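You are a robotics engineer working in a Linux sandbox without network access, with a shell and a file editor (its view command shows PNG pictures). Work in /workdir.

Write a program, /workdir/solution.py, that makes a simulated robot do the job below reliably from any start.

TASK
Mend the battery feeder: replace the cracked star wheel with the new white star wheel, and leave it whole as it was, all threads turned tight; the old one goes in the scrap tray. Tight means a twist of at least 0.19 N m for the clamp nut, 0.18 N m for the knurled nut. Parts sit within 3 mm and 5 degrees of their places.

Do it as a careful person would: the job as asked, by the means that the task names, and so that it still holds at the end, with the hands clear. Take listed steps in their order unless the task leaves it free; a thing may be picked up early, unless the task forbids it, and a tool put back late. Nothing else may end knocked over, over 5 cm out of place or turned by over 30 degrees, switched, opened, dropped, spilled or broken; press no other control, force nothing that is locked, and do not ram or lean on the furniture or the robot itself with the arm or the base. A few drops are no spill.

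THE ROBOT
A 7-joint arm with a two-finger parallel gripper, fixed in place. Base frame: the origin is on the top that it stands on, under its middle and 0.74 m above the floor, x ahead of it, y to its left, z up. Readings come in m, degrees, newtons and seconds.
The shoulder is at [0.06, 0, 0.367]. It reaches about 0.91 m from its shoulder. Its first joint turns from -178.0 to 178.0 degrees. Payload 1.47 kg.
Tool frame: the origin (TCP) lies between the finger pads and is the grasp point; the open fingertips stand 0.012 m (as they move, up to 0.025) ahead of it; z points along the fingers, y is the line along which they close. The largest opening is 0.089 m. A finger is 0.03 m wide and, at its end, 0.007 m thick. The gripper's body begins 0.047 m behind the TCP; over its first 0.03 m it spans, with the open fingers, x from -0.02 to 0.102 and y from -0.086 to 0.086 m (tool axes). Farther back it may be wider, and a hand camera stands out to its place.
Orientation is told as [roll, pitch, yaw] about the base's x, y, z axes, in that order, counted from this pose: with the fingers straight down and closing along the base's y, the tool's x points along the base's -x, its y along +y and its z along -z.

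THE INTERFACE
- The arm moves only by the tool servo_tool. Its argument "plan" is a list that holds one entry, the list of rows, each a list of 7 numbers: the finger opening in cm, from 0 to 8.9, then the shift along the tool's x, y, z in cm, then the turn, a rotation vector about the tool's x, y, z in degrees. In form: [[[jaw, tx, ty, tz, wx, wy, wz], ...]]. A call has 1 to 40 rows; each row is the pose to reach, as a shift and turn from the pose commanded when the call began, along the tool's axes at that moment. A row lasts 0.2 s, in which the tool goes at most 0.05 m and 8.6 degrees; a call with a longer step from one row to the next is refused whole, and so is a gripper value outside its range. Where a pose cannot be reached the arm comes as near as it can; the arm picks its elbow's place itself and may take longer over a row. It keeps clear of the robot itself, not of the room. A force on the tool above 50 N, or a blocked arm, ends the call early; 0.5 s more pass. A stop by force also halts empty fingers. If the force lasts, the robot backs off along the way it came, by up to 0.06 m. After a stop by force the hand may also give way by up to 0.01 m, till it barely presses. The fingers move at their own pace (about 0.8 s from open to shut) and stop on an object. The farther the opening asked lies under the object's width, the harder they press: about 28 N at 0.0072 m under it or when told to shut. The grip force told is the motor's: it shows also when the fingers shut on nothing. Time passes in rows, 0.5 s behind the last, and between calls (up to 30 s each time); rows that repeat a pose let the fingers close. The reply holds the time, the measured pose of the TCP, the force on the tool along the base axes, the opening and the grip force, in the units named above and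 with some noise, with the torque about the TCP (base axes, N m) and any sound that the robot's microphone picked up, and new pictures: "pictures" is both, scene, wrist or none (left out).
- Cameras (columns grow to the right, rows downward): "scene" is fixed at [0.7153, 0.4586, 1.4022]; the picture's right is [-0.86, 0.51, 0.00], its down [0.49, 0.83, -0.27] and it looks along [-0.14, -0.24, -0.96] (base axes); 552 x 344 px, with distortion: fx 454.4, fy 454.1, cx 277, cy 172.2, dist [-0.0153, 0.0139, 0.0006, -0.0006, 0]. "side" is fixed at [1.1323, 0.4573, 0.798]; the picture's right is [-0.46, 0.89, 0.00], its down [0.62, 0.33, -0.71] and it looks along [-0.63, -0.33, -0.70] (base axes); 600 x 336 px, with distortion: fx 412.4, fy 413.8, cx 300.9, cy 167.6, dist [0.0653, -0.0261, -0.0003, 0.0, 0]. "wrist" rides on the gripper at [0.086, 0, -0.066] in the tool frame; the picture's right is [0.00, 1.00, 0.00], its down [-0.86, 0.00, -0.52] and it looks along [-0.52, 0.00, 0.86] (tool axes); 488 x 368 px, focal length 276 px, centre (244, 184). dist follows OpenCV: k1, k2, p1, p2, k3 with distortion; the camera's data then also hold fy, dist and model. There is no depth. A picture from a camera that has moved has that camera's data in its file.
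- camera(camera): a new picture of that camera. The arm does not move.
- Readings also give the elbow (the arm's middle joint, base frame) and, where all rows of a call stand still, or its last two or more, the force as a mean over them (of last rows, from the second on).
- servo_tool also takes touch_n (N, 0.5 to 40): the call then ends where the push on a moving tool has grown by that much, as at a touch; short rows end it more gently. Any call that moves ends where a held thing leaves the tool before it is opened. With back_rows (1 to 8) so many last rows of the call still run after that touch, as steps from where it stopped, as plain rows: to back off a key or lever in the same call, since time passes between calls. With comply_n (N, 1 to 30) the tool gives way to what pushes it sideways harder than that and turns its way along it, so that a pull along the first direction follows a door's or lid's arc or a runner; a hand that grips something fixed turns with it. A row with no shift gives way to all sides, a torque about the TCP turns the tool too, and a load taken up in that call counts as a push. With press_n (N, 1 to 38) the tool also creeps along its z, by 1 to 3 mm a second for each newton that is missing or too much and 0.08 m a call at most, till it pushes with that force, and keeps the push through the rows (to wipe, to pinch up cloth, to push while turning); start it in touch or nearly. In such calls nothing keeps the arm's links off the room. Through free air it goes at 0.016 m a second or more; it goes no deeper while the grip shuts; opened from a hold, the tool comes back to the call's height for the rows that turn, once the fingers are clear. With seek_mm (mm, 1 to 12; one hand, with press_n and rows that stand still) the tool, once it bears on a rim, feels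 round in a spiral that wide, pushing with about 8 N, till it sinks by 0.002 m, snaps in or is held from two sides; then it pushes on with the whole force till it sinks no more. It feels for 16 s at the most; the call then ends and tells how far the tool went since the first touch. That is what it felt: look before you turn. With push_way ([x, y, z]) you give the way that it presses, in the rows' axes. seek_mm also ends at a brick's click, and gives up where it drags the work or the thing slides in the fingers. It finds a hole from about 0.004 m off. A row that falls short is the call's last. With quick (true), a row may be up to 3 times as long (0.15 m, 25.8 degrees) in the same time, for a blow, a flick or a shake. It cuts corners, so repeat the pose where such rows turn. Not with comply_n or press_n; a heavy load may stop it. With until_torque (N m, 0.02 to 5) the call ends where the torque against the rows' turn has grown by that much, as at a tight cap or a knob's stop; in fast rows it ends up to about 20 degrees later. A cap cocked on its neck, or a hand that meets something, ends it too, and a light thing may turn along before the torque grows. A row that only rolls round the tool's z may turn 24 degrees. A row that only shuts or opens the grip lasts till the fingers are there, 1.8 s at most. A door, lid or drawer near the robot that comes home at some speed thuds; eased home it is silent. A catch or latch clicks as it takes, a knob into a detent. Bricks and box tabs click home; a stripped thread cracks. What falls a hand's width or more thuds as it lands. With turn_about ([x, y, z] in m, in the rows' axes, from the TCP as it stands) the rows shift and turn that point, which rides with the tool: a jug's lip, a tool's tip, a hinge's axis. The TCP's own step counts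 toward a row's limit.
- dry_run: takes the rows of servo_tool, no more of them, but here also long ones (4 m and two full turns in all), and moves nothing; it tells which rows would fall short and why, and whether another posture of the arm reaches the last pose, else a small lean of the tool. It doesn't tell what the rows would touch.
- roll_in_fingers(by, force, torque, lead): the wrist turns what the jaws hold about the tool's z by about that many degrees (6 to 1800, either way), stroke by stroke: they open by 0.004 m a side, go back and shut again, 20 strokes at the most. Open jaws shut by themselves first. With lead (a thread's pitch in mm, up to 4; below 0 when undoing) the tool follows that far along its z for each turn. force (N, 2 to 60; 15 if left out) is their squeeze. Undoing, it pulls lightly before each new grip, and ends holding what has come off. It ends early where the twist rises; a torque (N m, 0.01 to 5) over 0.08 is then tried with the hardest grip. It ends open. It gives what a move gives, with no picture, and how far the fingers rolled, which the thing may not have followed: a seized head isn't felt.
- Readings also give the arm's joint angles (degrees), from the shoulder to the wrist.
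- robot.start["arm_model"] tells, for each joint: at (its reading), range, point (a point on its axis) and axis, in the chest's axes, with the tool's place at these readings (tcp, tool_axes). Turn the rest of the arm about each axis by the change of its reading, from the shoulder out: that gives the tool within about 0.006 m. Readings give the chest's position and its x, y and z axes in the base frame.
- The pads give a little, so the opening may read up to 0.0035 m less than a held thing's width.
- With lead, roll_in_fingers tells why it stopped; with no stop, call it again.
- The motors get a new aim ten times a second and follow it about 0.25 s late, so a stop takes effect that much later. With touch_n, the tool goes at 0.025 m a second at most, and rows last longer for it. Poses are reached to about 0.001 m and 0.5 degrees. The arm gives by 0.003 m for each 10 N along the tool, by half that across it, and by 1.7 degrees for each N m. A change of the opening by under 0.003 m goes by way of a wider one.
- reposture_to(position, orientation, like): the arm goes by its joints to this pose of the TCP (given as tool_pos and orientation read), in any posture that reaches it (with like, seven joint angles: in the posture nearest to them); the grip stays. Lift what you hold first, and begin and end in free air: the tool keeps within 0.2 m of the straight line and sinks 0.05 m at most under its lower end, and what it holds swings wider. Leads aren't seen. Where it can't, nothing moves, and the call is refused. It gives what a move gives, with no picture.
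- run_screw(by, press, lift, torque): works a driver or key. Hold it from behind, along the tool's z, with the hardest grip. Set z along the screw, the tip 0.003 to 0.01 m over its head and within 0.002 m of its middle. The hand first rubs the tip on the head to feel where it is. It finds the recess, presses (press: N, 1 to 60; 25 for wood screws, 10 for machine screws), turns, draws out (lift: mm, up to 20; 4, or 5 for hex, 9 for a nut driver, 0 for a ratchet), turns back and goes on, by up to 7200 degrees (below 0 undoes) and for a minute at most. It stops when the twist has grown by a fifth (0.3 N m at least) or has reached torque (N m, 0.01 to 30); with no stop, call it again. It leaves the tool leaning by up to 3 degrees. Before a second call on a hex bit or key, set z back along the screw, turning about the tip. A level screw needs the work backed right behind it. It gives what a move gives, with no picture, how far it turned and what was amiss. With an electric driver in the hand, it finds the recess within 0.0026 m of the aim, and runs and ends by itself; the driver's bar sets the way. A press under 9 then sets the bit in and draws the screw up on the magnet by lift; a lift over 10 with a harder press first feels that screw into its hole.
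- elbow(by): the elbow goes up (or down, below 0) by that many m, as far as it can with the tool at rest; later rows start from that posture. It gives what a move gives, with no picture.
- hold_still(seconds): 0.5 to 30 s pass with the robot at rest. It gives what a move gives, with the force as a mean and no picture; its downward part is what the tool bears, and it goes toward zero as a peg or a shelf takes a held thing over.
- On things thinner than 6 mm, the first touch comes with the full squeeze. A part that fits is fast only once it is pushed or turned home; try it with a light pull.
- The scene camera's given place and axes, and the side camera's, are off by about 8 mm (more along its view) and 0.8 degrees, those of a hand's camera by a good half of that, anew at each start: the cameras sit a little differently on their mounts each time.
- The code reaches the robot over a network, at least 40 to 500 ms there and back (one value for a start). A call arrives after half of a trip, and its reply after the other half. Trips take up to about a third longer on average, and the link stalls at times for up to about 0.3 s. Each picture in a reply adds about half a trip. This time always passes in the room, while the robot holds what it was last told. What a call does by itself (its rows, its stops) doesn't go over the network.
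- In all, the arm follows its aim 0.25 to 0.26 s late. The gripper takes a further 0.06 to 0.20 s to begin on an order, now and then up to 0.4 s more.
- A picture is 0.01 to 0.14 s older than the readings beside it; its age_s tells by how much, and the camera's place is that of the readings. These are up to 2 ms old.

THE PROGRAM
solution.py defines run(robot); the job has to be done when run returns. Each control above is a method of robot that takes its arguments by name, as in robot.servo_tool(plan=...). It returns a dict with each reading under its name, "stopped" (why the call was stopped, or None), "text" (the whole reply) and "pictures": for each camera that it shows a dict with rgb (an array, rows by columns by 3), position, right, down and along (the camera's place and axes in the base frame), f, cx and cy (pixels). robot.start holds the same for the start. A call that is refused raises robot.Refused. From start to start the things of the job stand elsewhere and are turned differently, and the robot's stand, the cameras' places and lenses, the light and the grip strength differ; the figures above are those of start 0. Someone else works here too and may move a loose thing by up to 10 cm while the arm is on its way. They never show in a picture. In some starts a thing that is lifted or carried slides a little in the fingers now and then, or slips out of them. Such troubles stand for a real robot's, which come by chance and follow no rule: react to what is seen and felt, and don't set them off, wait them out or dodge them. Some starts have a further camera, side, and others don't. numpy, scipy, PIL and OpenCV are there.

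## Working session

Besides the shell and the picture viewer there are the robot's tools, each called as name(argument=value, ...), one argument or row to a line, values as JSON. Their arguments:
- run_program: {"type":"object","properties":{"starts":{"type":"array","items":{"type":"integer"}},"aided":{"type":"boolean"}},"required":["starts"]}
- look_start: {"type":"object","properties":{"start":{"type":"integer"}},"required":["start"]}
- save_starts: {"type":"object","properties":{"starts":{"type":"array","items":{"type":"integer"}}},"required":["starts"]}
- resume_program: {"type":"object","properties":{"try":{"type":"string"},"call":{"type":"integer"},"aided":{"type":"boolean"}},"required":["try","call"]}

Start 0 reads:
time: 0.0
tool_pos: [0.2192, 0.3493, 0.3634]
orientation: [0.0, 0.0, 0.0]
contact_force: [-0.3, -0.1, -0.1]
wrist_torque: [-0.03, -0.03, -0.02]
width: 0.0889
finger_force: 0.1
joint angles: [59.2, -17.8, 5.6, 129.0, 1.8, 68.8, -116.1]
elbow: [0.0366, -0.0295, 0.6619]
chest position: [0.0002, -0.0, 0.367]
chest axes: [[1.0, 0.0, 0.0], [0.0, 1.0, 0.0], [0.0, 0.0, 1.0]]
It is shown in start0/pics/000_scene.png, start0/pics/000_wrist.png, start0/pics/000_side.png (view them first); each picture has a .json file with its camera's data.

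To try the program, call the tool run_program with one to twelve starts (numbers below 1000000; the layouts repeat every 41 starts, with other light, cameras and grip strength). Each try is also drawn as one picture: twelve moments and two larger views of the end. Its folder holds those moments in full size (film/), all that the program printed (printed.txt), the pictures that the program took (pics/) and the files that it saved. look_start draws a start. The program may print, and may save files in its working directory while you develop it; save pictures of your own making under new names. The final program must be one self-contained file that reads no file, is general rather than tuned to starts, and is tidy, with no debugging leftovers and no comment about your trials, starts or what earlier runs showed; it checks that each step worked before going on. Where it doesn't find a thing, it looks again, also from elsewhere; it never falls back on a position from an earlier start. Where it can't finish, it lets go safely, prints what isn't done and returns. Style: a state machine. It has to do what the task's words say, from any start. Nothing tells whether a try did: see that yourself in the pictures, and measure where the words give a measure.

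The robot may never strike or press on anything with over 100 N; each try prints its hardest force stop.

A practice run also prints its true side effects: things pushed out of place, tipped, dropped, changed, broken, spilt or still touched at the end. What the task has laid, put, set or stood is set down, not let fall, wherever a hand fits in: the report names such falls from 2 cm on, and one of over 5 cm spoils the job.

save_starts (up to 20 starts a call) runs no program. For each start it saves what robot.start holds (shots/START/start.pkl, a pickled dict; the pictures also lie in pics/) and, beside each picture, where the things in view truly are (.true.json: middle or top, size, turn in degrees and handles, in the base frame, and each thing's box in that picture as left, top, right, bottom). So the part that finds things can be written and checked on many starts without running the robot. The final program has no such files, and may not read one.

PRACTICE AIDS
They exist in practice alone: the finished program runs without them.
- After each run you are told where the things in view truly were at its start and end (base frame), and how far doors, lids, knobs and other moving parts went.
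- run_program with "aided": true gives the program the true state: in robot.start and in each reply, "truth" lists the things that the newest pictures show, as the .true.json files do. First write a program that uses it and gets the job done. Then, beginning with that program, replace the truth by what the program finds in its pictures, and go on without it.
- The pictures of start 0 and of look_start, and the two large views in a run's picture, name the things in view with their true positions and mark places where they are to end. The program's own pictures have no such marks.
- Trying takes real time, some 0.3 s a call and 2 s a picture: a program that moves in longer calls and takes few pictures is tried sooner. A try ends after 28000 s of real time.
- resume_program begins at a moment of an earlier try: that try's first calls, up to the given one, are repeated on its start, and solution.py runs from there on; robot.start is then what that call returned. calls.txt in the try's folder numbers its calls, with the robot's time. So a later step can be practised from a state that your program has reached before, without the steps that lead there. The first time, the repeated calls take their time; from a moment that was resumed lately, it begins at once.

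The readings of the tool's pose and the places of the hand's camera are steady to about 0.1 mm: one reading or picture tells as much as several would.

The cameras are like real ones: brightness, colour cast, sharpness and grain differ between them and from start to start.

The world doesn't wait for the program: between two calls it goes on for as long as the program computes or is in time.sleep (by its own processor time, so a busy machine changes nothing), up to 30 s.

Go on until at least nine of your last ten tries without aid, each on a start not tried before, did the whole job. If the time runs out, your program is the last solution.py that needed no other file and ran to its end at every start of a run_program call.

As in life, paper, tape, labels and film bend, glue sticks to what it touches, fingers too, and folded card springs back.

```bash
cd /workdir; ls -laR . | head -50; cat start0/pics/*.json; nproc; free -g; python3 -c "import cv2, scipy, numpy; print(cv2.__version__, scipy.__version__, numpy.__version__)"; pip list 2>/dev/null
```

```text
.:
total 16
drwxr-xr-x  4 agent agent 4096 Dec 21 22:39 .
drwxr-xr-x 22 root  root  4096 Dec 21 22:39 ..
drwxr-xr-x  2 agent agent 4096 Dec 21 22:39 pics
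drwxr-xr-x  3 agent agent 4096 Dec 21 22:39 start0

./pics:
total 8
drwxr-xr-x 2 agent agent 4096 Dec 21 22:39 .
drwxr-xr-x 4 agent agent 4096 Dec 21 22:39 ..

./start0:
total 12
drwxr-xr-x 3 agent agent 4096 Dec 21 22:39 .
drwxr-xr-x 4 agent agent 4096 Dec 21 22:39 ..
drwxr-xr-x 2 agent agent 4096 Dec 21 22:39 pics

./start0/pics:
total 696
drwxr-xr-x 2 agent agent   4096 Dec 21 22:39 .
drwxr-xr-x 3 agent agent   4096 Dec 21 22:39 ..
-rw-r--r-- 1 agent agent    277 Jan  1  1970 000_scene.json
-rw-r--r-- 1 agent agent 229734 Jan  1  1970 000_scene.png
-rw-r--r-- 1 agent agent    273 Jan  1  1970 000_side.json
-rw-r--r-- 1 agent agent 243649 Jan  1  1970 000_side.png
-rw-r--r-- 1 agent agent    191 Jan  1  1970 000_wrist.json
-rw-r--r-- 1 agent agent 210698 Jan  1  1970 000_wrist.png
{"position": [0.7153, 0.4586, 1.4022], "right": [-0.8609, 0.5087, 0.0], "down": [0.4893, 0.8281, -0.2736], "along": [-0.1392, -0.2355, -0.9618], "f": 454.4, "cx": 277.0, "cy": 172.2, "fy": 454.1, "dist": [-0.0153, 0.0139, 0.0006, -0.0006, 0], "model": "radial", "age_s": 0.109}{"position": [1.1323, 0.4573, 0.798], "right": [-0.4646, 0.8855, 0.0], "down": [0.6197, 0.3252, -0.7143], "along": [-0.6325, -0.3319, -0.6999], "f": 412.4, "cx": 300.9, "cy": 167.6, "fy": 413.8, "dist": [0.0653, -0.0261, -0.0003, 0.0, 0], "model": "radial", "age_s": 0.115}{"position": [0.1327, 0.3498, 0.4297], "right": [-0.001, 1.0, 0.0], "down": [0.8564, 0.0008, 0.5162], "along": [0.5162, 0.0005, -0.8564], "f": 275.9, "cx": 244.0, "cy": 184.0, "age_s": 0.132}2
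               total        used        free      shared  buff/cache   available
Mem:               3           0           3           0           0           3
Swap:              0           0           0
4.12.0 1.16.1 2.3.5
```

View /workdir/start0/pics/000_scene.png

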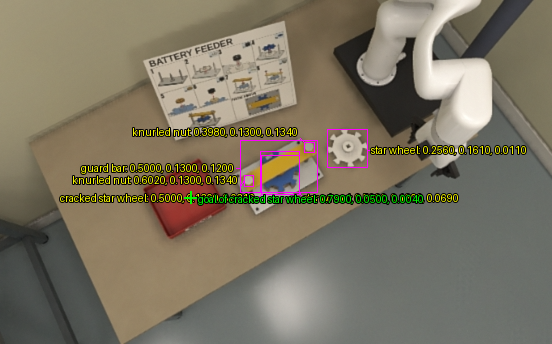

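View /workdir/start0/pics/000_wrist.png

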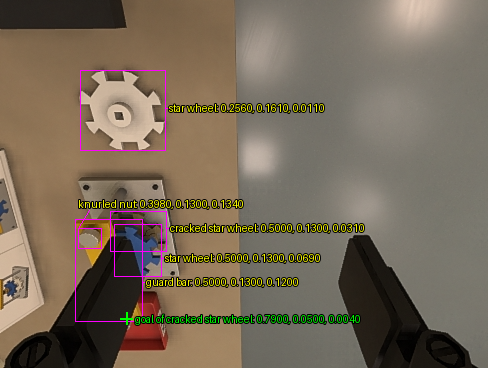

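View /workdir/start0/pics/000_side.png

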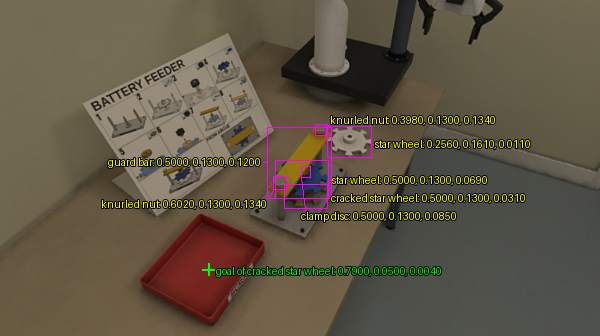

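save_starts(
  starts=[0,1,2,3,4,5,6,7,8,9,10,11,12,13,14,15,16,17,18,19],
)

```text
shots/0: start.pkl, pics/000_scene.true.json, pics/000_wrist.true.json, pics/000_side.true.json
shots/1: start.pkl, pics/000_scene.true.json, pics/000_wrist.true.json, pics/000_side.true.json
shots/2: start.pkl, pics/000_scene.true.json, pics/000_wrist.true.json, pics/000_side.true.json
shots/3: start.pkl, pics/000_scene.true.json, pics/000_wrist.true.json, pics/000_side.true.json
shots/4: start.pkl, pics/000_scene.true.json, pics/000_wrist.true.json, pics/000_side.true.json
shots/5: start.pkl, pics/000_scene.true.json, pics/000_wrist.true.json, pics/000_side.true.json
shots/6: start.pkl, pics/000_scene.true.json, pics/000_wrist.true.json, pics/000_side.true.json
shots/7: start.pkl, pics/000_scene.true.json, pics/000_wrist.true.json, pics/000_side.true.json
shots/8: start.pkl, pics/000_scene.true.json, pics/000_wrist.true.json, pics/000_side.true.json
shots/9: start.pkl, pics/000_scene.true.json, pics/000_wrist.true.json, pics/000_side.true.json
shots/10: start.pkl, pics/000_scene.true.json, pics/000_wrist.true.json, pics/000_side.true.json
shots/11: start.pkl, pics/000_scene.true.json, pics/000_wrist.true.json, pics/000_side.true.json
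shots/12: start.pkl, pics/000_scene.true.json, pics/000_wrist.true.json, pics/000_side.true.json
shots/13: start.pkl, pics/000_scene.true.json, pics/000_wrist.true.json, pics/000_side.true.json
shots/14: start.pkl, pics/000_scene.true.json, pics/000_wrist.true.json, pics/000_side.true.json
shots/15: start.pkl, pics/000_scene.true.json, pics/000_wrist.true.json, pics/000_side.true.json
shots/16: start.pkl, pics/000_scene.true.json, pics/000_wrist.true.json, pics/000_side.true.json
shots/17: start.pkl, pics/000_scene.true.json, pics/000_wrist.true.json, pics/000_side.true.json
shots/18: start.pkl, pics/000_scene.true.json, pics/000_wrist.true.json, pics/000_side.true.json
shots/19: start.pkl, pics/000_scene.true.json, pics/000_wrist.true.json, pics/000_side.true.json
```

```bash
cd /workdir; ls shots/0 shots/0/pics; for c in scene wrist side; do cat shots/0/pics/000_$c.true.json; echo; done; python3 -c "
import pickle
s=pickle.load(open('shots/0/start.pkl','rb'))
for k,v in s.items():
    if k=='pictures':
        for c,p in v.items(): print(c,{a:(b if a!='rgb' else b.shape) for a,b in p.items()})
    else: print(k,v)
"
```

```text
shots/0:
pics
start.pkl

shots/0/pics:
000_scene.json
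000_scene.png
000_scene.true.json
000_side.json
000_side.png
000_side.true.json
000_wrist.json
000_wrist.png
000_wrist.true.json
{"time_s": 0.0, "things": [{"name": "star wheel", "centre": [0.256, 0.161, 0.011], "size": [0.125, 0.125, 0.022], "yaw": 179.0, "tilt": 0, "foot_top_z": [0.0, 0.022], "box": [327, 129, 367, 167]}, {"name": "star wheel", "centre": [0.5, 0.13, 0.069], "size": [0.125, 0.125, 0.022], "yaw": 180.0, "tilt": 0, "foot_top_z": [0.058, 0.08], "box": [260, 151, 299, 192]}, {"name": "clamp disc", "centre": [0.5, 0.13, 0.085], "size": [0.042, 0.04, 0.01], "yaw": 180.0, "tilt": 0, "foot_top_z": [0.08, 0.09]}, {"name": "guard bar", "centre": [0.5, 0.13, 0.12], "size": [0.236, 0.048, 0.01], "yaw": 180.0, "tilt": 0, "foot_top_z": [0.115, 0.125], "box": [240, 140, 317, 192]}, {"name": "knurled nut", "centre": [0.602, 0.13, 0.134], "size": [0.028, 0.028, 0.019], "yaw": -180.0, "tilt": 0, "foot_top_z": [0.125, 0.144], "box": [244, 175, 253, 186]}, {"name": "knurled nut", "centre": [0.398, 0.13, 0.134], "size": [0.028, 0.028, 0.019], "yaw": 180.0, "tilt": 0, "foot_top_z": [0.125, 0.144], "box": [304, 142, 314, 152]}, {"name": "cracked star wheel", "centre": [0.5, 0.13, 0.031], "size": [0.125, 0.125, 0.022], "yaw": 180.0, "tilt": 0, "foot_top_z": [0.02, 0.042], "box": [261, 155, 299, 194]}, {"name": "scrap tray", "top": [0.79, 0.05, 0.004], "size": [0.194, 0.174], "yaw": -180.0}]}
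{"time_s": 0.0, "things": [{"name": "star wheel", "centre": [0.256, 0.161, 0.011], "size": [0.125, 0.125, 0.022], "yaw": 179.0, "tilt": 0, "foot_top_z": [0.0, 0.022], "box": [80, 70, 165, 150]}, {"name": "star wheel", "centre": [0.5, 0.13, 0.069], "size": [0.125, 0.125, 0.022], "yaw": 180.0, "tilt": 0, "foot_top_z": [0.058, 0.08], "box": [114, 224, 161, 276]}, {"name": "clamp disc", "centre": [0.5, 0.13, 0.085], "size": [0.042, 0.04, 0.01], "yaw": 180.0, "tilt": 0, "foot_top_z": [0.08, 0.09]}, {"name": "guard bar", "centre": [0.5, 0.13, 0.12], "size": [0.236, 0.048, 0.01], "yaw": 180.0, "tilt": 0, "foot_top_z": [0.115, 0.125], "box": [75, 219, 142, 321]}, {"name": "knurled nut", "centre": [0.602, 0.13, 0.134], "size": [0.028, 0.028, 0.019], "yaw": -180.0, "tilt": 0, "foot_top_z": [0.125, 0.144]}, {"name": "knurled nut", "centre": [0.398, 0.13, 0.134], "size": [0.028, 0.028, 0.019], "yaw": 180.0, "tilt": 0, "foot_top_z": [0.125, 0.144], "box": [78, 228, 101, 248]}, {"name": "cracked star wheel", "centre": [0.5, 0.13, 0.031], "size": [0.125, 0.125, 0.022], "yaw": 180.0, "tilt": 0, "foot_top_z": [0.02, 0.042], "box": [110, 211, 166, 251]}, {"name": "scrap tray", "top": [0.79, 0.05, 0.004], "size": [0.194, 0.174], "yaw": -180.0}]}
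{"time_s": 0.0, "things": [{"name": "star wheel", "centre": [0.256, 0.161, 0.011], "size": [0.125, 0.125, 0.022], "yaw": 179.0, "tilt": 0, "foot_top_z": [0.0, 0.022], "box": [327, 126, 371, 157]}, {"name": "star wheel", "centre": [0.5, 0.13, 0.069], "size": [0.125, 0.125, 0.022], "yaw": 180.0, "tilt": 0, "foot_top_z": [0.058, 0.08], "box": [275, 160, 328, 198]}, {"name": "clamp disc", "centre": [0.5, 0.13, 0.085], "size": [0.042, 0.04, 0.01], "yaw": 180.0, "tilt": 0, "foot_top_z": [0.08, 0.09], "box": [301, 166, 310, 177]}, {"name": "guard bar", "centre": [0.5, 0.13, 0.12], "size": [0.236, 0.048, 0.01], "yaw": 180.0, "tilt": 0, "foot_top_z": [0.115, 0.125], "box": [267, 127, 331, 198]}, {"name": "knurled nut", "centre": [0.602, 0.13, 0.134], "size": [0.028, 0.028, 0.019], "yaw": -180.0, "tilt": 0, "foot_top_z": [0.125, 0.144], "box": [273, 176, 286, 189]}, {"name": "knurled nut", "centre": [0.398, 0.13, 0.134], "size": [0.028, 0.028, 0.019], "yaw": 180.0, "tilt": 0, "foot_top_z": [0.125, 0.144], "box": [315, 124, 326, 135]}, {"name": "cracked star wheel", "centre": [0.5, 0.13, 0.031], "size": [0.125, 0.125, 0.022], "yaw": 180.0, "tilt": 0, "foot_top_z": [0.02, 0.042], "box": [284, 184, 327, 208]}, {"name": "scrap tray", "top": [0.79, 0.05, 0.004], "size": [0.194, 0.174], "yaw": -180.0}]}
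stopped None
text time: 0.0
tool_pos: [0.2192, 0.3493, 0.3634]
orientation: [0.0, 0.0, 0.0]
contact_force: [-0.3, -0.1, -0.1]
wrist_torque: [-0.03, -0.03, -0.02]
width: 0.0889
finger_force: 0.1
joint angles: [59.2, -17.8, 5.6, 129.0, 1.8, 68.8, -116.1]
elbow: [0.0366, -0.0295, 0.6619]
chest position: [0.0002, -0.0, 0.367]
chest axes: [[1.0, 0.0, 0.0], [0.0, 1.0, 0.0], [0.0, 0.0, 1.0]]
time 0.0
tool_pos [0.2192, 0.3493, 0.3634]
orientation [0.0, 0.0, 0.0]
contact_force [-0.3, -0.1, -0.1]
wrist_torque [-0.03, -0.03, -0.02]
width 0.0889
finger_force 0.1
joint angles [59.2, -17.8, 5.6, 129.0, 1.8, 68.8, -116.1]
elbow [0.0366, -0.0295, 0.6619]
chest position [0.0002, -0.0, 0.367]
chest axes [[1.0, 0.0, 0.0], [0.0, 1.0, 0.0], [0.0, 0.0, 1.0]]
scene {'position': array([0.7153, 0.4586, 1.4022]), 'right': array([-0.8609,  0.5087,  0.    ]), 'down': array([ 0.4893,  0.8281, -0.2736]), 'along': array([-0.1392, -0.2355, -0.9618]), 'f': 454.4, 'cx': 277.0, 'cy': 172.2, 'fy': 454.1, 'dist': array([-0.0153,  0.0139,  0.0006, -0.0006,  0.    ]), 'model': 'radial', 'age_s': 0.109, 'rgb': (344, 552, 3)}
wrist {'position': array([0.1327, 0.3498, 0.4297]), 'right': array([-0.001,  1.   ,  0.   ]), 'down': array([8.564e-01, 8.000e-04, 5.162e-01]), 'along': array([ 5.162e-01,  5.000e-04, -8.564e-01]), 'f': 275.9, 'cx': 244.0, 'cy': 184.0, 'age_s': 0.132, 'rgb': (368, 488, 3)}
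side {'position': array([1.1323, 0.4573, 0.798 ]), 'right': array([-0.4646,  0.8855,  0.    ]), 'down': array([ 0.6197,  0.3252, -0.7143]), 'along': array([-0.6325, -0.3319, -0.6999]), 'f': 412.4, 'cx': 300.9, 'cy': 167.6, 'fy': 413.8, 'dist': array([ 0.0653, -0.0261, -0.0003,  0.    ,  0.    ]), 'model': 'radial', 'age_s': 0.115, 'rgb': (336, 600, 3)}
arm_model {'at': [59.2, -17.83, 5.63, 128.98, 1.85, 68.78, -116.1], 'range': [[-175.0, 175.0], [-116.0, 118.0], [-175.0, 175.0], [-3.0, 181.0], [-175.0, 175.0], [-95.0, 178.0], [-175.0, 175.0]], 'point': [[0.06, 0.0, 0.0], [0.06, 0.0, 0.0], [0.0141, -0.0771, 0.279], [0.0351, -0.0317, 0.295], [0.1857, 0.2813, 0.2432], [0.1857, 0.2813, 0.2432], [0.2191, 0.3495, 0.1462]], 'axis': [[0.0, 0.0, 1.0], [-0.859, 0.512, 0.0], [-0.1568, -0.2631, 0.952], [-0.9027, 0.4293, -0.0301], [0.4101, 0.8371, -0.362], [-0.898, 0.44, 0.0], [0.0, -0.0001, -1.0]], 'slides': [False, False, False, False, False, False, False], 'tcp': [0.2191, 0.3495, -0.0036], 'tool_axes': [[-1.0, 0.0, 0.0], [0.0, 1.0, -0.0001], [0.0, -0.0001, -1.0]]}
```

save_starts(
  starts=[20,21,22,23,24,25,26,27,28,29,30,31,32,33,34,35,36,37,38,39],
)

```text
shots/20: start.pkl, pics/000_scene.true.json, pics/000_wrist.true.json, pics/000_side.true.json
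shots/21: start.pkl, pics/000_scene.true.json, pics/000_wrist.true.json, pics/000_side.true.json
shots/22: start.pkl, pics/000_scene.true.json, pics/000_wrist.true.json, pics/000_side.true.json
shots/23: start.pkl, pics/000_scene.true.json, pics/000_wrist.true.json, pics/000_side.true.json
shots/24: start.pkl, pics/000_scene.true.json, pics/000_wrist.true.json, pics/000_side.true.json
shots/25: start.pkl, pics/000_scene.true.json, pics/000_wrist.true.json, pics/000_side.true.json
shots/26: start.pkl, pics/000_scene.true.json, pics/000_wrist.true.json, pics/000_side.true.json
shots/27: start.pkl, pics/000_scene.true.json, pics/000_wrist.true.json, pics/000_side.true.json
shots/28: start.pkl, pics/000_scene.true.json, pics/000_wrist.true.json, pics/000_side.true.json
shots/29: start.pkl, pics/000_scene.true.json, pics/000_wrist.true.json, pics/000_side.true.json
shots/30: start.pkl, pics/000_scene.true.json, pics/000_wrist.true.json, pics/000_side.true.json
shots/31: start.pkl, pics/000_scene.true.json, pics/000_wrist.true.json, pics/000_side.true.json
shots/32: start.pkl, pics/000_scene.true.json, pics/000_wrist.true.json, pics/000_side.true.json
shots/33: start.pkl, pics/000_scene.true.json, pics/000_wrist.true.json, pics/000_side.true.json
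shots/34: start.pkl, pics/000_scene.true.json, pics/000_wrist.true.json, pics/000_side.true.json
shots/35: start.pkl, pics/000_scene.true.json, pics/000_wrist.true.json, pics/000_side.true.json
shots/36: start.pkl, pics/000_scene.true.json, pics/000_wrist.true.json, pics/000_side.true.json
shots/37: start.pkl, pics/000_scene.true.json, pics/000_wrist.true.json, pics/000_side.true.json
shots/38: start.pkl, pics/000_scene.true.json, pics/000_wrist.true.json, pics/000_side.true.json
shots/39: start.pkl, pics/000_scene.true.json, pics/000_wrist.true.json, pics/000_side.true.json
```

```bash
cd /workdir; python3 -c "
import pickle,json
for i in range(40):
    s=pickle.load(open(f'shots/{i}/start.pkl','rb'))
    th={}
    for c in s['pictures']:
        for t in json.load(open(f'shots/{i}/pics/000_{c}.true.json'))['things']:
            th[(t['name'],tuple(t.get('centre',t.get('top'))))]=t
    print(i,s['tool_pos'],s['orientation'],list(s['pictures']), s['chest position'], [ (p['rgb'].shape[:2],p['f']) for p in s['pictures'].values()])
    print('    ',' | '.join(f\"{k[0]} {k[1]} {t['yaw']}\" for k,t in th.items()))
" | cut -c1-520 | head -44
```

```text
0 [0.2192, 0.3493, 0.3634] [0.0, 0.0, 0.0] ['scene', 'wrist', 'side'] [0.0002, -0.0, 0.367] [((344, 552), 454.4), ((368, 488), 275.9), ((336, 600), 412.4)]
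     star wheel (0.256, 0.161, 0.011) 179.0 | star wheel (0.5, 0.13, 0.069) 180.0 | clamp disc (0.5, 0.13, 0.085) 180.0 | guard bar (0.5, 0.13, 0.12) 180.0 | knurled nut (0.602, 0.13, 0.134) -180.0 | knurled nut (0.398, 0.13, 0.134) 180.0 | cracked star wheel (0.5, 0.13, 0.031) 180.0 | scrap tray (0.79, 0.05, 0.004) -180.0
1 [0.3907, -0.0258, 0.355] [0.0, 0.0, 0.0] ['scene', 'wrist', 'side'] [0.0001, 0.0002, 0.3669] [((344, 552), 386.2), ((368, 488), 275.9), ((336, 600), 443.5)]
     star wheel (0.369, 0.071, 0.011) 177.0 | star wheel (0.55, 0.23, 0.069) 180.0 | clamp disc (0.55, 0.23, 0.085) 180.0 | guard bar (0.55, 0.23, 0.12) 180.0 | clamp nut (0.55, 0.23, 0.102) 180.0 | knurled nut (0.652, 0.23, 0.134) 180.0 | knurled nut (0.448, 0.23, 0.134) 180.0 | cracked star wheel (0.55, 0.23, 0.031) 180.0 | scrap tray (0.84, 0.15, 0.004) 180.0 | leaflet (0.656, -0.123, 0.133) -178.0
2 [0.3678, 0.1343, 0.3567] [0.0, 0.0, 0.0] ['scene', 'wrist', 'side'] [0.0001, 0.0001, 0.3669] [((344, 552), 454.4), ((368, 488), 275.9), ((336, 600), 443.5)]
     star wheel (0.242, 0.177, 0.011) -168.0 | star wheel (0.55, 0.28, 0.069) 180.0 | clamp disc (0.55, 0.28, 0.085) 180.0 | guard bar (0.55, 0.28, 0.12) 180.0 | knurled nut (0.652, 0.28, 0.134) 180.0 | knurled nut (0.448, 0.28, 0.134) 180.0 | cracked star wheel (0.55, 0.28, 0.031) 180.0 | scrap tray (0.84, 0.2, 0.004) 180.0 | leaflet (0.437, -0.038, 0.133) 177.0
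3 [0.4447, -0.1289, 0.3746] [0.0, 0.0, 0.1] ['scene', 'wrist', 'side'] [-0.0001, 0.0001, 0.3671] [((344, 552), 454.4), ((368, 488), 275.9), ((336, 600), 443.5)]
     star wheel (0.246, -0.054, 0.011) -72.0 | star wheel (0.516, -0.191, 0.069) 135.0 | clamp disc (0.516, -0.191, 0.085) 135.0 | guard bar (0.516, -0.191, 0.12) 135.0 | knurled nut (0.588, -0.263, 0.134) 135.0 | knurled nut (0.444, -0.119, 0.134) 135.0 | cracked star wheel (0.516, -0.191, 0.031) 135.0 | scrap tray (0.665, -0.452, 0.004) 135.0 | leaflet (0.308, -0.45, 0.133) 131.0
4 [-0.0964, 0.4593, 0.3513] [0.0, 0.0, 0.0] ['scene', 'wrist', 'side'] [-0.0, 0.0002, 0.367] [((344, 552), 454.4), ((368, 488), 275.9), ((336, 600), 443.5)]
     star wheel (0.22, 0.245, 0.011) 56.0 | star wheel (0.261, 0.516, 0.069) -135.0 | clamp disc (0.261, 0.516, 0.085) -135.0 | guard bar (0.261, 0.516, 0.12) -135.0 | knurled nut (0.334, 0.588, 0.134) -135.0 | knurled nut (0.189, 0.444, 0.134) -135.0 | cracked star wheel (0.261, 0.516, 0.031) -135.0 | scrap tray (0.523, 0.665, 0.004) -135.0
5 [-0.0351, -0.4793, 0.4039] [0.0, 0.0, 0.0] ['scene', 'wrist', 'side'] [-0.0001, 0.0001, 0.367] [((344, 552), 454.4), ((368, 488), 275.9), ((336, 600), 443.5)]
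     star wheel (0.618, -0.546, 0.011) -12.0 | star wheel (0.332, -0.446, 0.069) -45.0 | clamp disc (0.332, -0.446, 0.085) -45.0 | guard bar (0.332, -0.446, 0.12) -45.0 | knurled nut (0.26, -0.373, 0.134) -45.0 | knurled nut (0.404, -0.518, 0.134) -45.0 | cracked star wheel (0.332, -0.446, 0.031) -45.0 | scrap tray (0.184, -0.184, 0.004) -45.0
6 [0.1515, 0.4637, 0.4166] [0.0, 0.0, 0.1] ['scene', 'wrist', 'side'] [-0.0002, 0.0, 0.3667] [((344, 552), 425.0), ((368, 488), 275.9), ((336, 600), 443.5)]
     star wheel (0.025, 0.398, 0.011) -116.0 | star wheel (0.191, 0.587, 0.069) -135.0 | clamp disc (0.191, 0.587, 0.085) -135.0 | guard bar (0.191, 0.587, 0.12) -135.0 | knurled nut (0.263, 0.659, 0.134) -135.0 | knurled nut (0.119, 0.515, 0.134) -135.0 | cracked star wheel (0.191, 0.587, 0.031) -135.0 | scrap tray (0.452, 0.736, 0.004) -135.0 | leaflet (0.381, 0.269, 0.133) -144.0
7 [0.3892, -0.0239, 0.4288] [0.0, 0.0, 0.0] ['scene', 'wrist', 'side'] [0.0002, -0.0001, 0.3672] [((344, 552), 404.9), ((368, 488), 275.9), ((336, 600), 443.5)]
     star wheel (0.376, 0.077, 0.011) -128.0 | star wheel (0.55, 0.23, 0.069) 180.0 | clamp disc (0.55, 0.23, 0.085) 180.0 | guard bar (0.55, 0.23, 0.12) 180.0 | knurled nut (0.652, 0.23, 0.134) 180.0 | knurled nut (0.448, 0.23, 0.134) 180.0 | cracked star wheel (0.55, 0.23, 0.031) 180.0 | scrap tray (0.84, 0.15, 0.004) 180.0 | leaflet (0.556, -0.147, 0.133) 179.0
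8 [0.0034, 0.3632, 0.339] [-0.1, 0.0, 0.0] ['scene', 'wrist', 'side'] [0.0, 0.0, 0.367] [((344, 552), 454.4), ((368, 488), 275.9), ((336, 600), 443.5)]
     star wheel (0.039, 0.375, 0.011) -19.0 | star wheel (0.191, 0.587, 0.069) -135.0 | clamp disc (0.191, 0.587, 0.085) -135.0 | guard bar (0.191, 0.587, 0.12) -135.0 | knurled nut (0.263, 0.659, 0.134) -135.0 | knurled nut (0.119, 0.515, 0.134) -135.0 | cracked star wheel (0.191, 0.587, 0.031) -135.0 | scrap tray (0.452, 0.736, 0.004) -135.0
9 [0.4626, 0.2669, 0.3225] [0.0, 0.0, 0.0] ['scene', 'wrist', 'side'] [0.0, 0.0002, 0.3672] [((344, 552), 431.0), ((368, 488), 275.9), ((336, 600), 343.9)]
     star wheel (0.053, 0.387, 0.011) -15.0 | star wheel (0.191, 0.587, 0.069) -135.0 | clamp disc (0.191, 0.587, 0.085) -135.0 | guard bar (0.191, 0.587, 0.12) -135.0 | knurled nut (0.263, 0.659, 0.134) -135.0 | knurled nut (0.119, 0.515, 0.134) -135.0 | cracked star wheel (0.191, 0.587, 0.031) -135.0 | scrap tray (0.452, 0.736, 0.004) -135.0 | leaflet (0.385, 0.298, 0.133) -146.0
10 [0.4046, 0.0737, 0.353] [0.0, 0.0, 0.0] ['scene', 'wrist', 'side'] [0.0001, 0.0001, 0.3669] [((344, 552), 402.7), ((368, 488), 275.9), ((336, 600), 443.5)]
     star wheel (0.28, 0.201, 0.011) -152.0 | star wheel (0.5, 0.13, 0.069) 180.0 | clamp disc (0.5, 0.13, 0.085) 180.0 | guard bar (0.5, 0.13, 0.12) 180.0 | clamp nut (0.5, 0.13, 0.102) 180.0 | knurled nut (0.602, 0.13, 0.134) -180.0 | knurled nut (0.398, 0.13, 0.134) 180.0 | cracked star wheel (0.5, 0.13, 0.031) 180.0 | scrap tray (0.79, 0.05, 0.004) -180.0 | leaflet (0.387, -0.166, 0.133) -170.0
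11 [0.3825, 0.174, 0.4067] [0.0, 0.0, 0.0] ['scene', 'wrist', 'side'] [0.0001, 0.0001, 0.3671] [((344, 552), 454.4), ((368, 488), 275.9), ((336, 600), 443.5)]
     star wheel (0.174, 0.335, 0.011) -1.0 | star wheel (0.4, 0.23, 0.069) 180.0 | clamp disc (0.4, 0.23, 0.085) 180.0 | guard bar (0.4, 0.23, 0.12) 180.0 | knurled nut (0.502, 0.23, 0.134) -180.0 | knurled nut (0.298, 0.23, 0.134) 180.0 | cracked star wheel (0.4, 0.23, 0.031) 180.0 | scrap tray (0.69, 0.15, 0.004) -180.0 | leaflet (0.504, -0.082, 0.133) -179.0
12 [0.274, 0.3362, 0.3306] [0.0, -0.1, 0.0] ['scene', 'wrist', 'side'] [0.0, -0.0001, 0.3668] [((344, 552), 454.4), ((368, 488), 275.9), ((336, 600), 443.5)]
     star wheel (0.307, 0.362, 0.011) 135.0 | star wheel (0.55, 0.28, 0.069) 180.0 | clamp disc (0.55, 0.28, 0.085) 180.0 | guard bar (0.55, 0.28, 0.12) 180.0 | knurled nut (0.652, 0.28, 0.134) 180.0 | knurled nut (0.448, 0.28, 0.134) 180.0 | cracked star wheel (0.55, 0.28, 0.031) 180.0 | scrap tray (0.84, 0.2, 0.004) 180.0 | leaflet (0.406, 0.027, 0.133) -165.0
13 [0.2678, 0.3248, 0.3437] [0.0, 0.0, 0.0] ['scene', 'wrist', 'side'] [-0.0003, -0.0, 0.3671] [((344, 552), 454.4), ((368, 488), 275.9), ((336, 600), 411.7)]
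     star wheel (0.076, 0.319, 0.011) -130.0 | star wheel (0.191, 0.516, 0.069) -135.0 | clamp disc (0.191, 0.516, 0.085) -135.0 | guard bar (0.191, 0.516, 0.12) -135.0 | knurled nut (0.263, 0.588, 0.134) -135.0 | knurled nut (0.119, 0.444, 0.134) -135.0 | cracked star wheel (0.191, 0.516, 0.031) -135.0 | scrap tray (0.452, 0.665, 0.004) -135.0 | leaflet (0.441, 0.262, 0.133) -136.0
14 [0.276, 0.4199, 0.3499] [0.0, 0.0, 0.0] ['scene', 'wrist', 'side'] [-0.0, -0.0, 0.3669] [((344, 552), 370.7), ((368, 488), 275.9), ((336, 600), 443.5)]
     star wheel (0.324, 0.355, 0.011) 91.0 | star wheel (0.55, 0.28, 0.069) 180.0 | clamp disc (0.55, 0.28, 0.085) 180.0 | guard bar (0.55, 0.28, 0.12) 180.0 | clamp nut (0.55, 0.28, 0.102) 180.0 | knurled nut (0.652, 0.28, 0.134) 180.0 | knurled nut (0.448, 0.28, 0.134) 180.0 | cracked star wheel (0.55, 0.28, 0.031) 180.0 | scrap tray (0.84, 0.2, 0.004) 180.0
15 [0.3552, 0.3985, 0.4179] [0.0, 0.0, 0.0] ['scene', 'wrist', 'side'] [0.0001, 0.0002, 0.3669] [((344, 552), 454.4), ((368, 488), 275.9), ((336, 600), 443.5)]
     star wheel (0.284, 0.12, 0.011) -51.0 | star wheel (0.55, 0.18, 0.069) 180.0 | clamp disc (0.55, 0.18, 0.085) 180.0 | guard bar (0.55, 0.18, 0.12) 180.0 | clamp nut (0.55, 0.18, 0.102) 180.0 | knurled nut (0.652, 0.18, 0.134) 180.0 | knurled nut (0.448, 0.18, 0.134) 180.0 | cracked star wheel (0.55, 0.18, 0.031) 180.0 | scrap tray (0.84, 0.1, 0.004) 180.0
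16 [0.238, 0.3216, 0.3811] [0.0, 0.0, 0.0] ['scene', 'wrist', 'side'] [-0.0001, -0.0001, 0.3669] [((344, 552), 339.3), ((368, 488), 275.9), ((336, 600), 443.5)]
     star wheel (0.012, 0.455, 0.011) 25.0 | star wheel (0.226, 0.552, 0.069) -135.0 | clamp disc (0.226, 0.552, 0.085) -135.0 | guard bar (0.226, 0.552, 0.12) -135.0 | knurled nut (0.298, 0.624, 0.134) -135.0 | knurled nut (0.154, 0.479, 0.134) -135.0 | cracked star wheel (0.226, 0.552, 0.031) -135.0 | scrap tray (0.488, 0.7, 0.004) -135.0 | leaflet (0.452, 0.241, 0.133) -136.0
17 [0.36, 0.1702, 0.3785] [0.0, 0.0, 0.0] ['scene', 'wrist', 'side'] [-0.0001, -0.0002, 0.367] [((344, 552), 436.6), ((368, 488), 275.9), ((336, 600), 443.5)]
     star wheel (0.08, 0.376, 0.011) -126.0 | star wheel (0.261, 0.516, 0.069) -135.0 | clamp disc (0.261, 0.516, 0.085) -135.0 | guard bar (0.261, 0.516, 0.12) -135.0 | knurled nut (0.334, 0.588, 0.134) -135.0 | knurled nut (0.189, 0.444, 0.134) -135.0 | cracked star wheel (0.261, 0.516, 0.031) -135.0 | scrap tray (0.523, 0.665, 0.004) -135.0 | leaflet (0.415, 0.247, 0.133) -147.0
18 [-0.108, 0.4844, 0.3652] [0.0, 0.0, 0.0] ['scene', 'wrist', 'side'] [-0.0001, 0.0002, 0.3672] [((344, 552), 441.4), ((368, 488), 275.9), ((336, 600), 443.5)]
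     star wheel (-0.005, 0.293, 0.011) -41.0 | star wheel (0.191, 0.446, 0.069) -135.0 | clamp disc (0.191, 0.446, 0.085) -135.0 | guard bar (0.191, 0.446, 0.12) -135.0 | clamp nut (0.191, 0.446, 0.102) -135.0 | knurled nut (0.263, 0.518, 0.134) -135.0 | knurled nut (0.119, 0.373, 0.134) -135.0 | cracked star wheel (0.191, 0.446, 0.031) -135.0 | scrap tray (0.452, 0.594, 0.004) -135.0
19 [0.3677, 0.3872, 0.3896] [0.0, 0.0, 0.0] ['scene', 'wrist', 'side'] [0.0001, 0.0001, 0.3671] [((344, 552), 406.0), ((368, 488), 275.9), ((336, 600), 443.5)]
     star wheel (0.255, 0.275, 0.011) 34.0 | star wheel (0.45, 0.28, 0.069) 180.0 | clamp disc (0.45, 0.28, 0.085) 180.0 | guard bar (0.45, 0.28, 0.12) 180.0 | knurled nut (0.552, 0.28, 0.134) 180.0 | knurled nut (0.348, 0.28, 0.134) 180.0 | cracked star wheel (0.45, 0.28, 0.031) 180.0 | scrap tray (0.74, 0.2, 0.004) 180.0
20 [0.3913, 0.2134, 0.3826] [0.0, 0.0, 0.0] ['scene', 'wrist', 'side'] [0.0004, -0.0001, 0.3669] [((344, 552), 454.4), ((368, 488), 275.9), ((336, 600), 443.5)]
     star wheel (0.213, 0.062, 0.011) -14.0 | star wheel (0.45, 0.13, 0.069) 180.0 | clamp disc (0.45, 0.13, 0.085) 180.0 | guard bar (0.45, 0.13, 0.12) 180.0 | knurled nut (0.552, 0.13, 0.134) 180.0 | knurled nut (0.348, 0.13, 0.134) 180.0 | cracked star wheel (0.45, 0.13, 0.031) 180.0 | scrap tray (0.74, 0.05, 0.004) 180.0
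21 [0.4044, -0.2253, 0.3474] [0.0, 0.0, 0.0] ['scene', 'wrist', 'side'] [-0.0, 0.0002, 0.3669] [((344, 552), 337.5), ((368, 488), 275.9), ((336, 600), 443.5)]
     star wheel (0.274, 0.022, 0.011) -134.0 | star wheel (0.55, 0.13, 0.069) 180.0 | clamp disc (0.55, 0.13, 0.085) 180.0 | guard bar (0.55, 0.13, 0.12) 180.0 | clamp nut (0.55, 0.13, 0.102) 180.0 | knurled nut (0.652, 0.13, 0.134) 180.0 | knurled nut (0.448, 0.13, 0.134) 180.0 | cracked star wheel (0.55, 0.13, 0.031) 180.0 | scrap tray (0.84, 0.05, 0.004) 180.0 | leaflet (0.609, -0.156, 0.133) 179.0
```

```bash
cd /workdir; mkdir -p v; python3 -c "
import cv2,numpy as np
ims=[cv2.resize(cv2.imread(f'shots/{i}/pics/000_scene.png'),(480,300)) for i in range(16)]
cv2.imwrite('v/m.png',np.vstack([np.hstack(ims[r*4:r*4+4]) for r in range(4)]))
im=cv2.imread('shots/0/pics/000_side.png')
cv2.imwrite('v/s.png',cv2.resize(im[20:330,70:400],None,fx=4,fy=4,interpolation=cv2.INTER_CUBIC))
"
```

```text
(no output)
```

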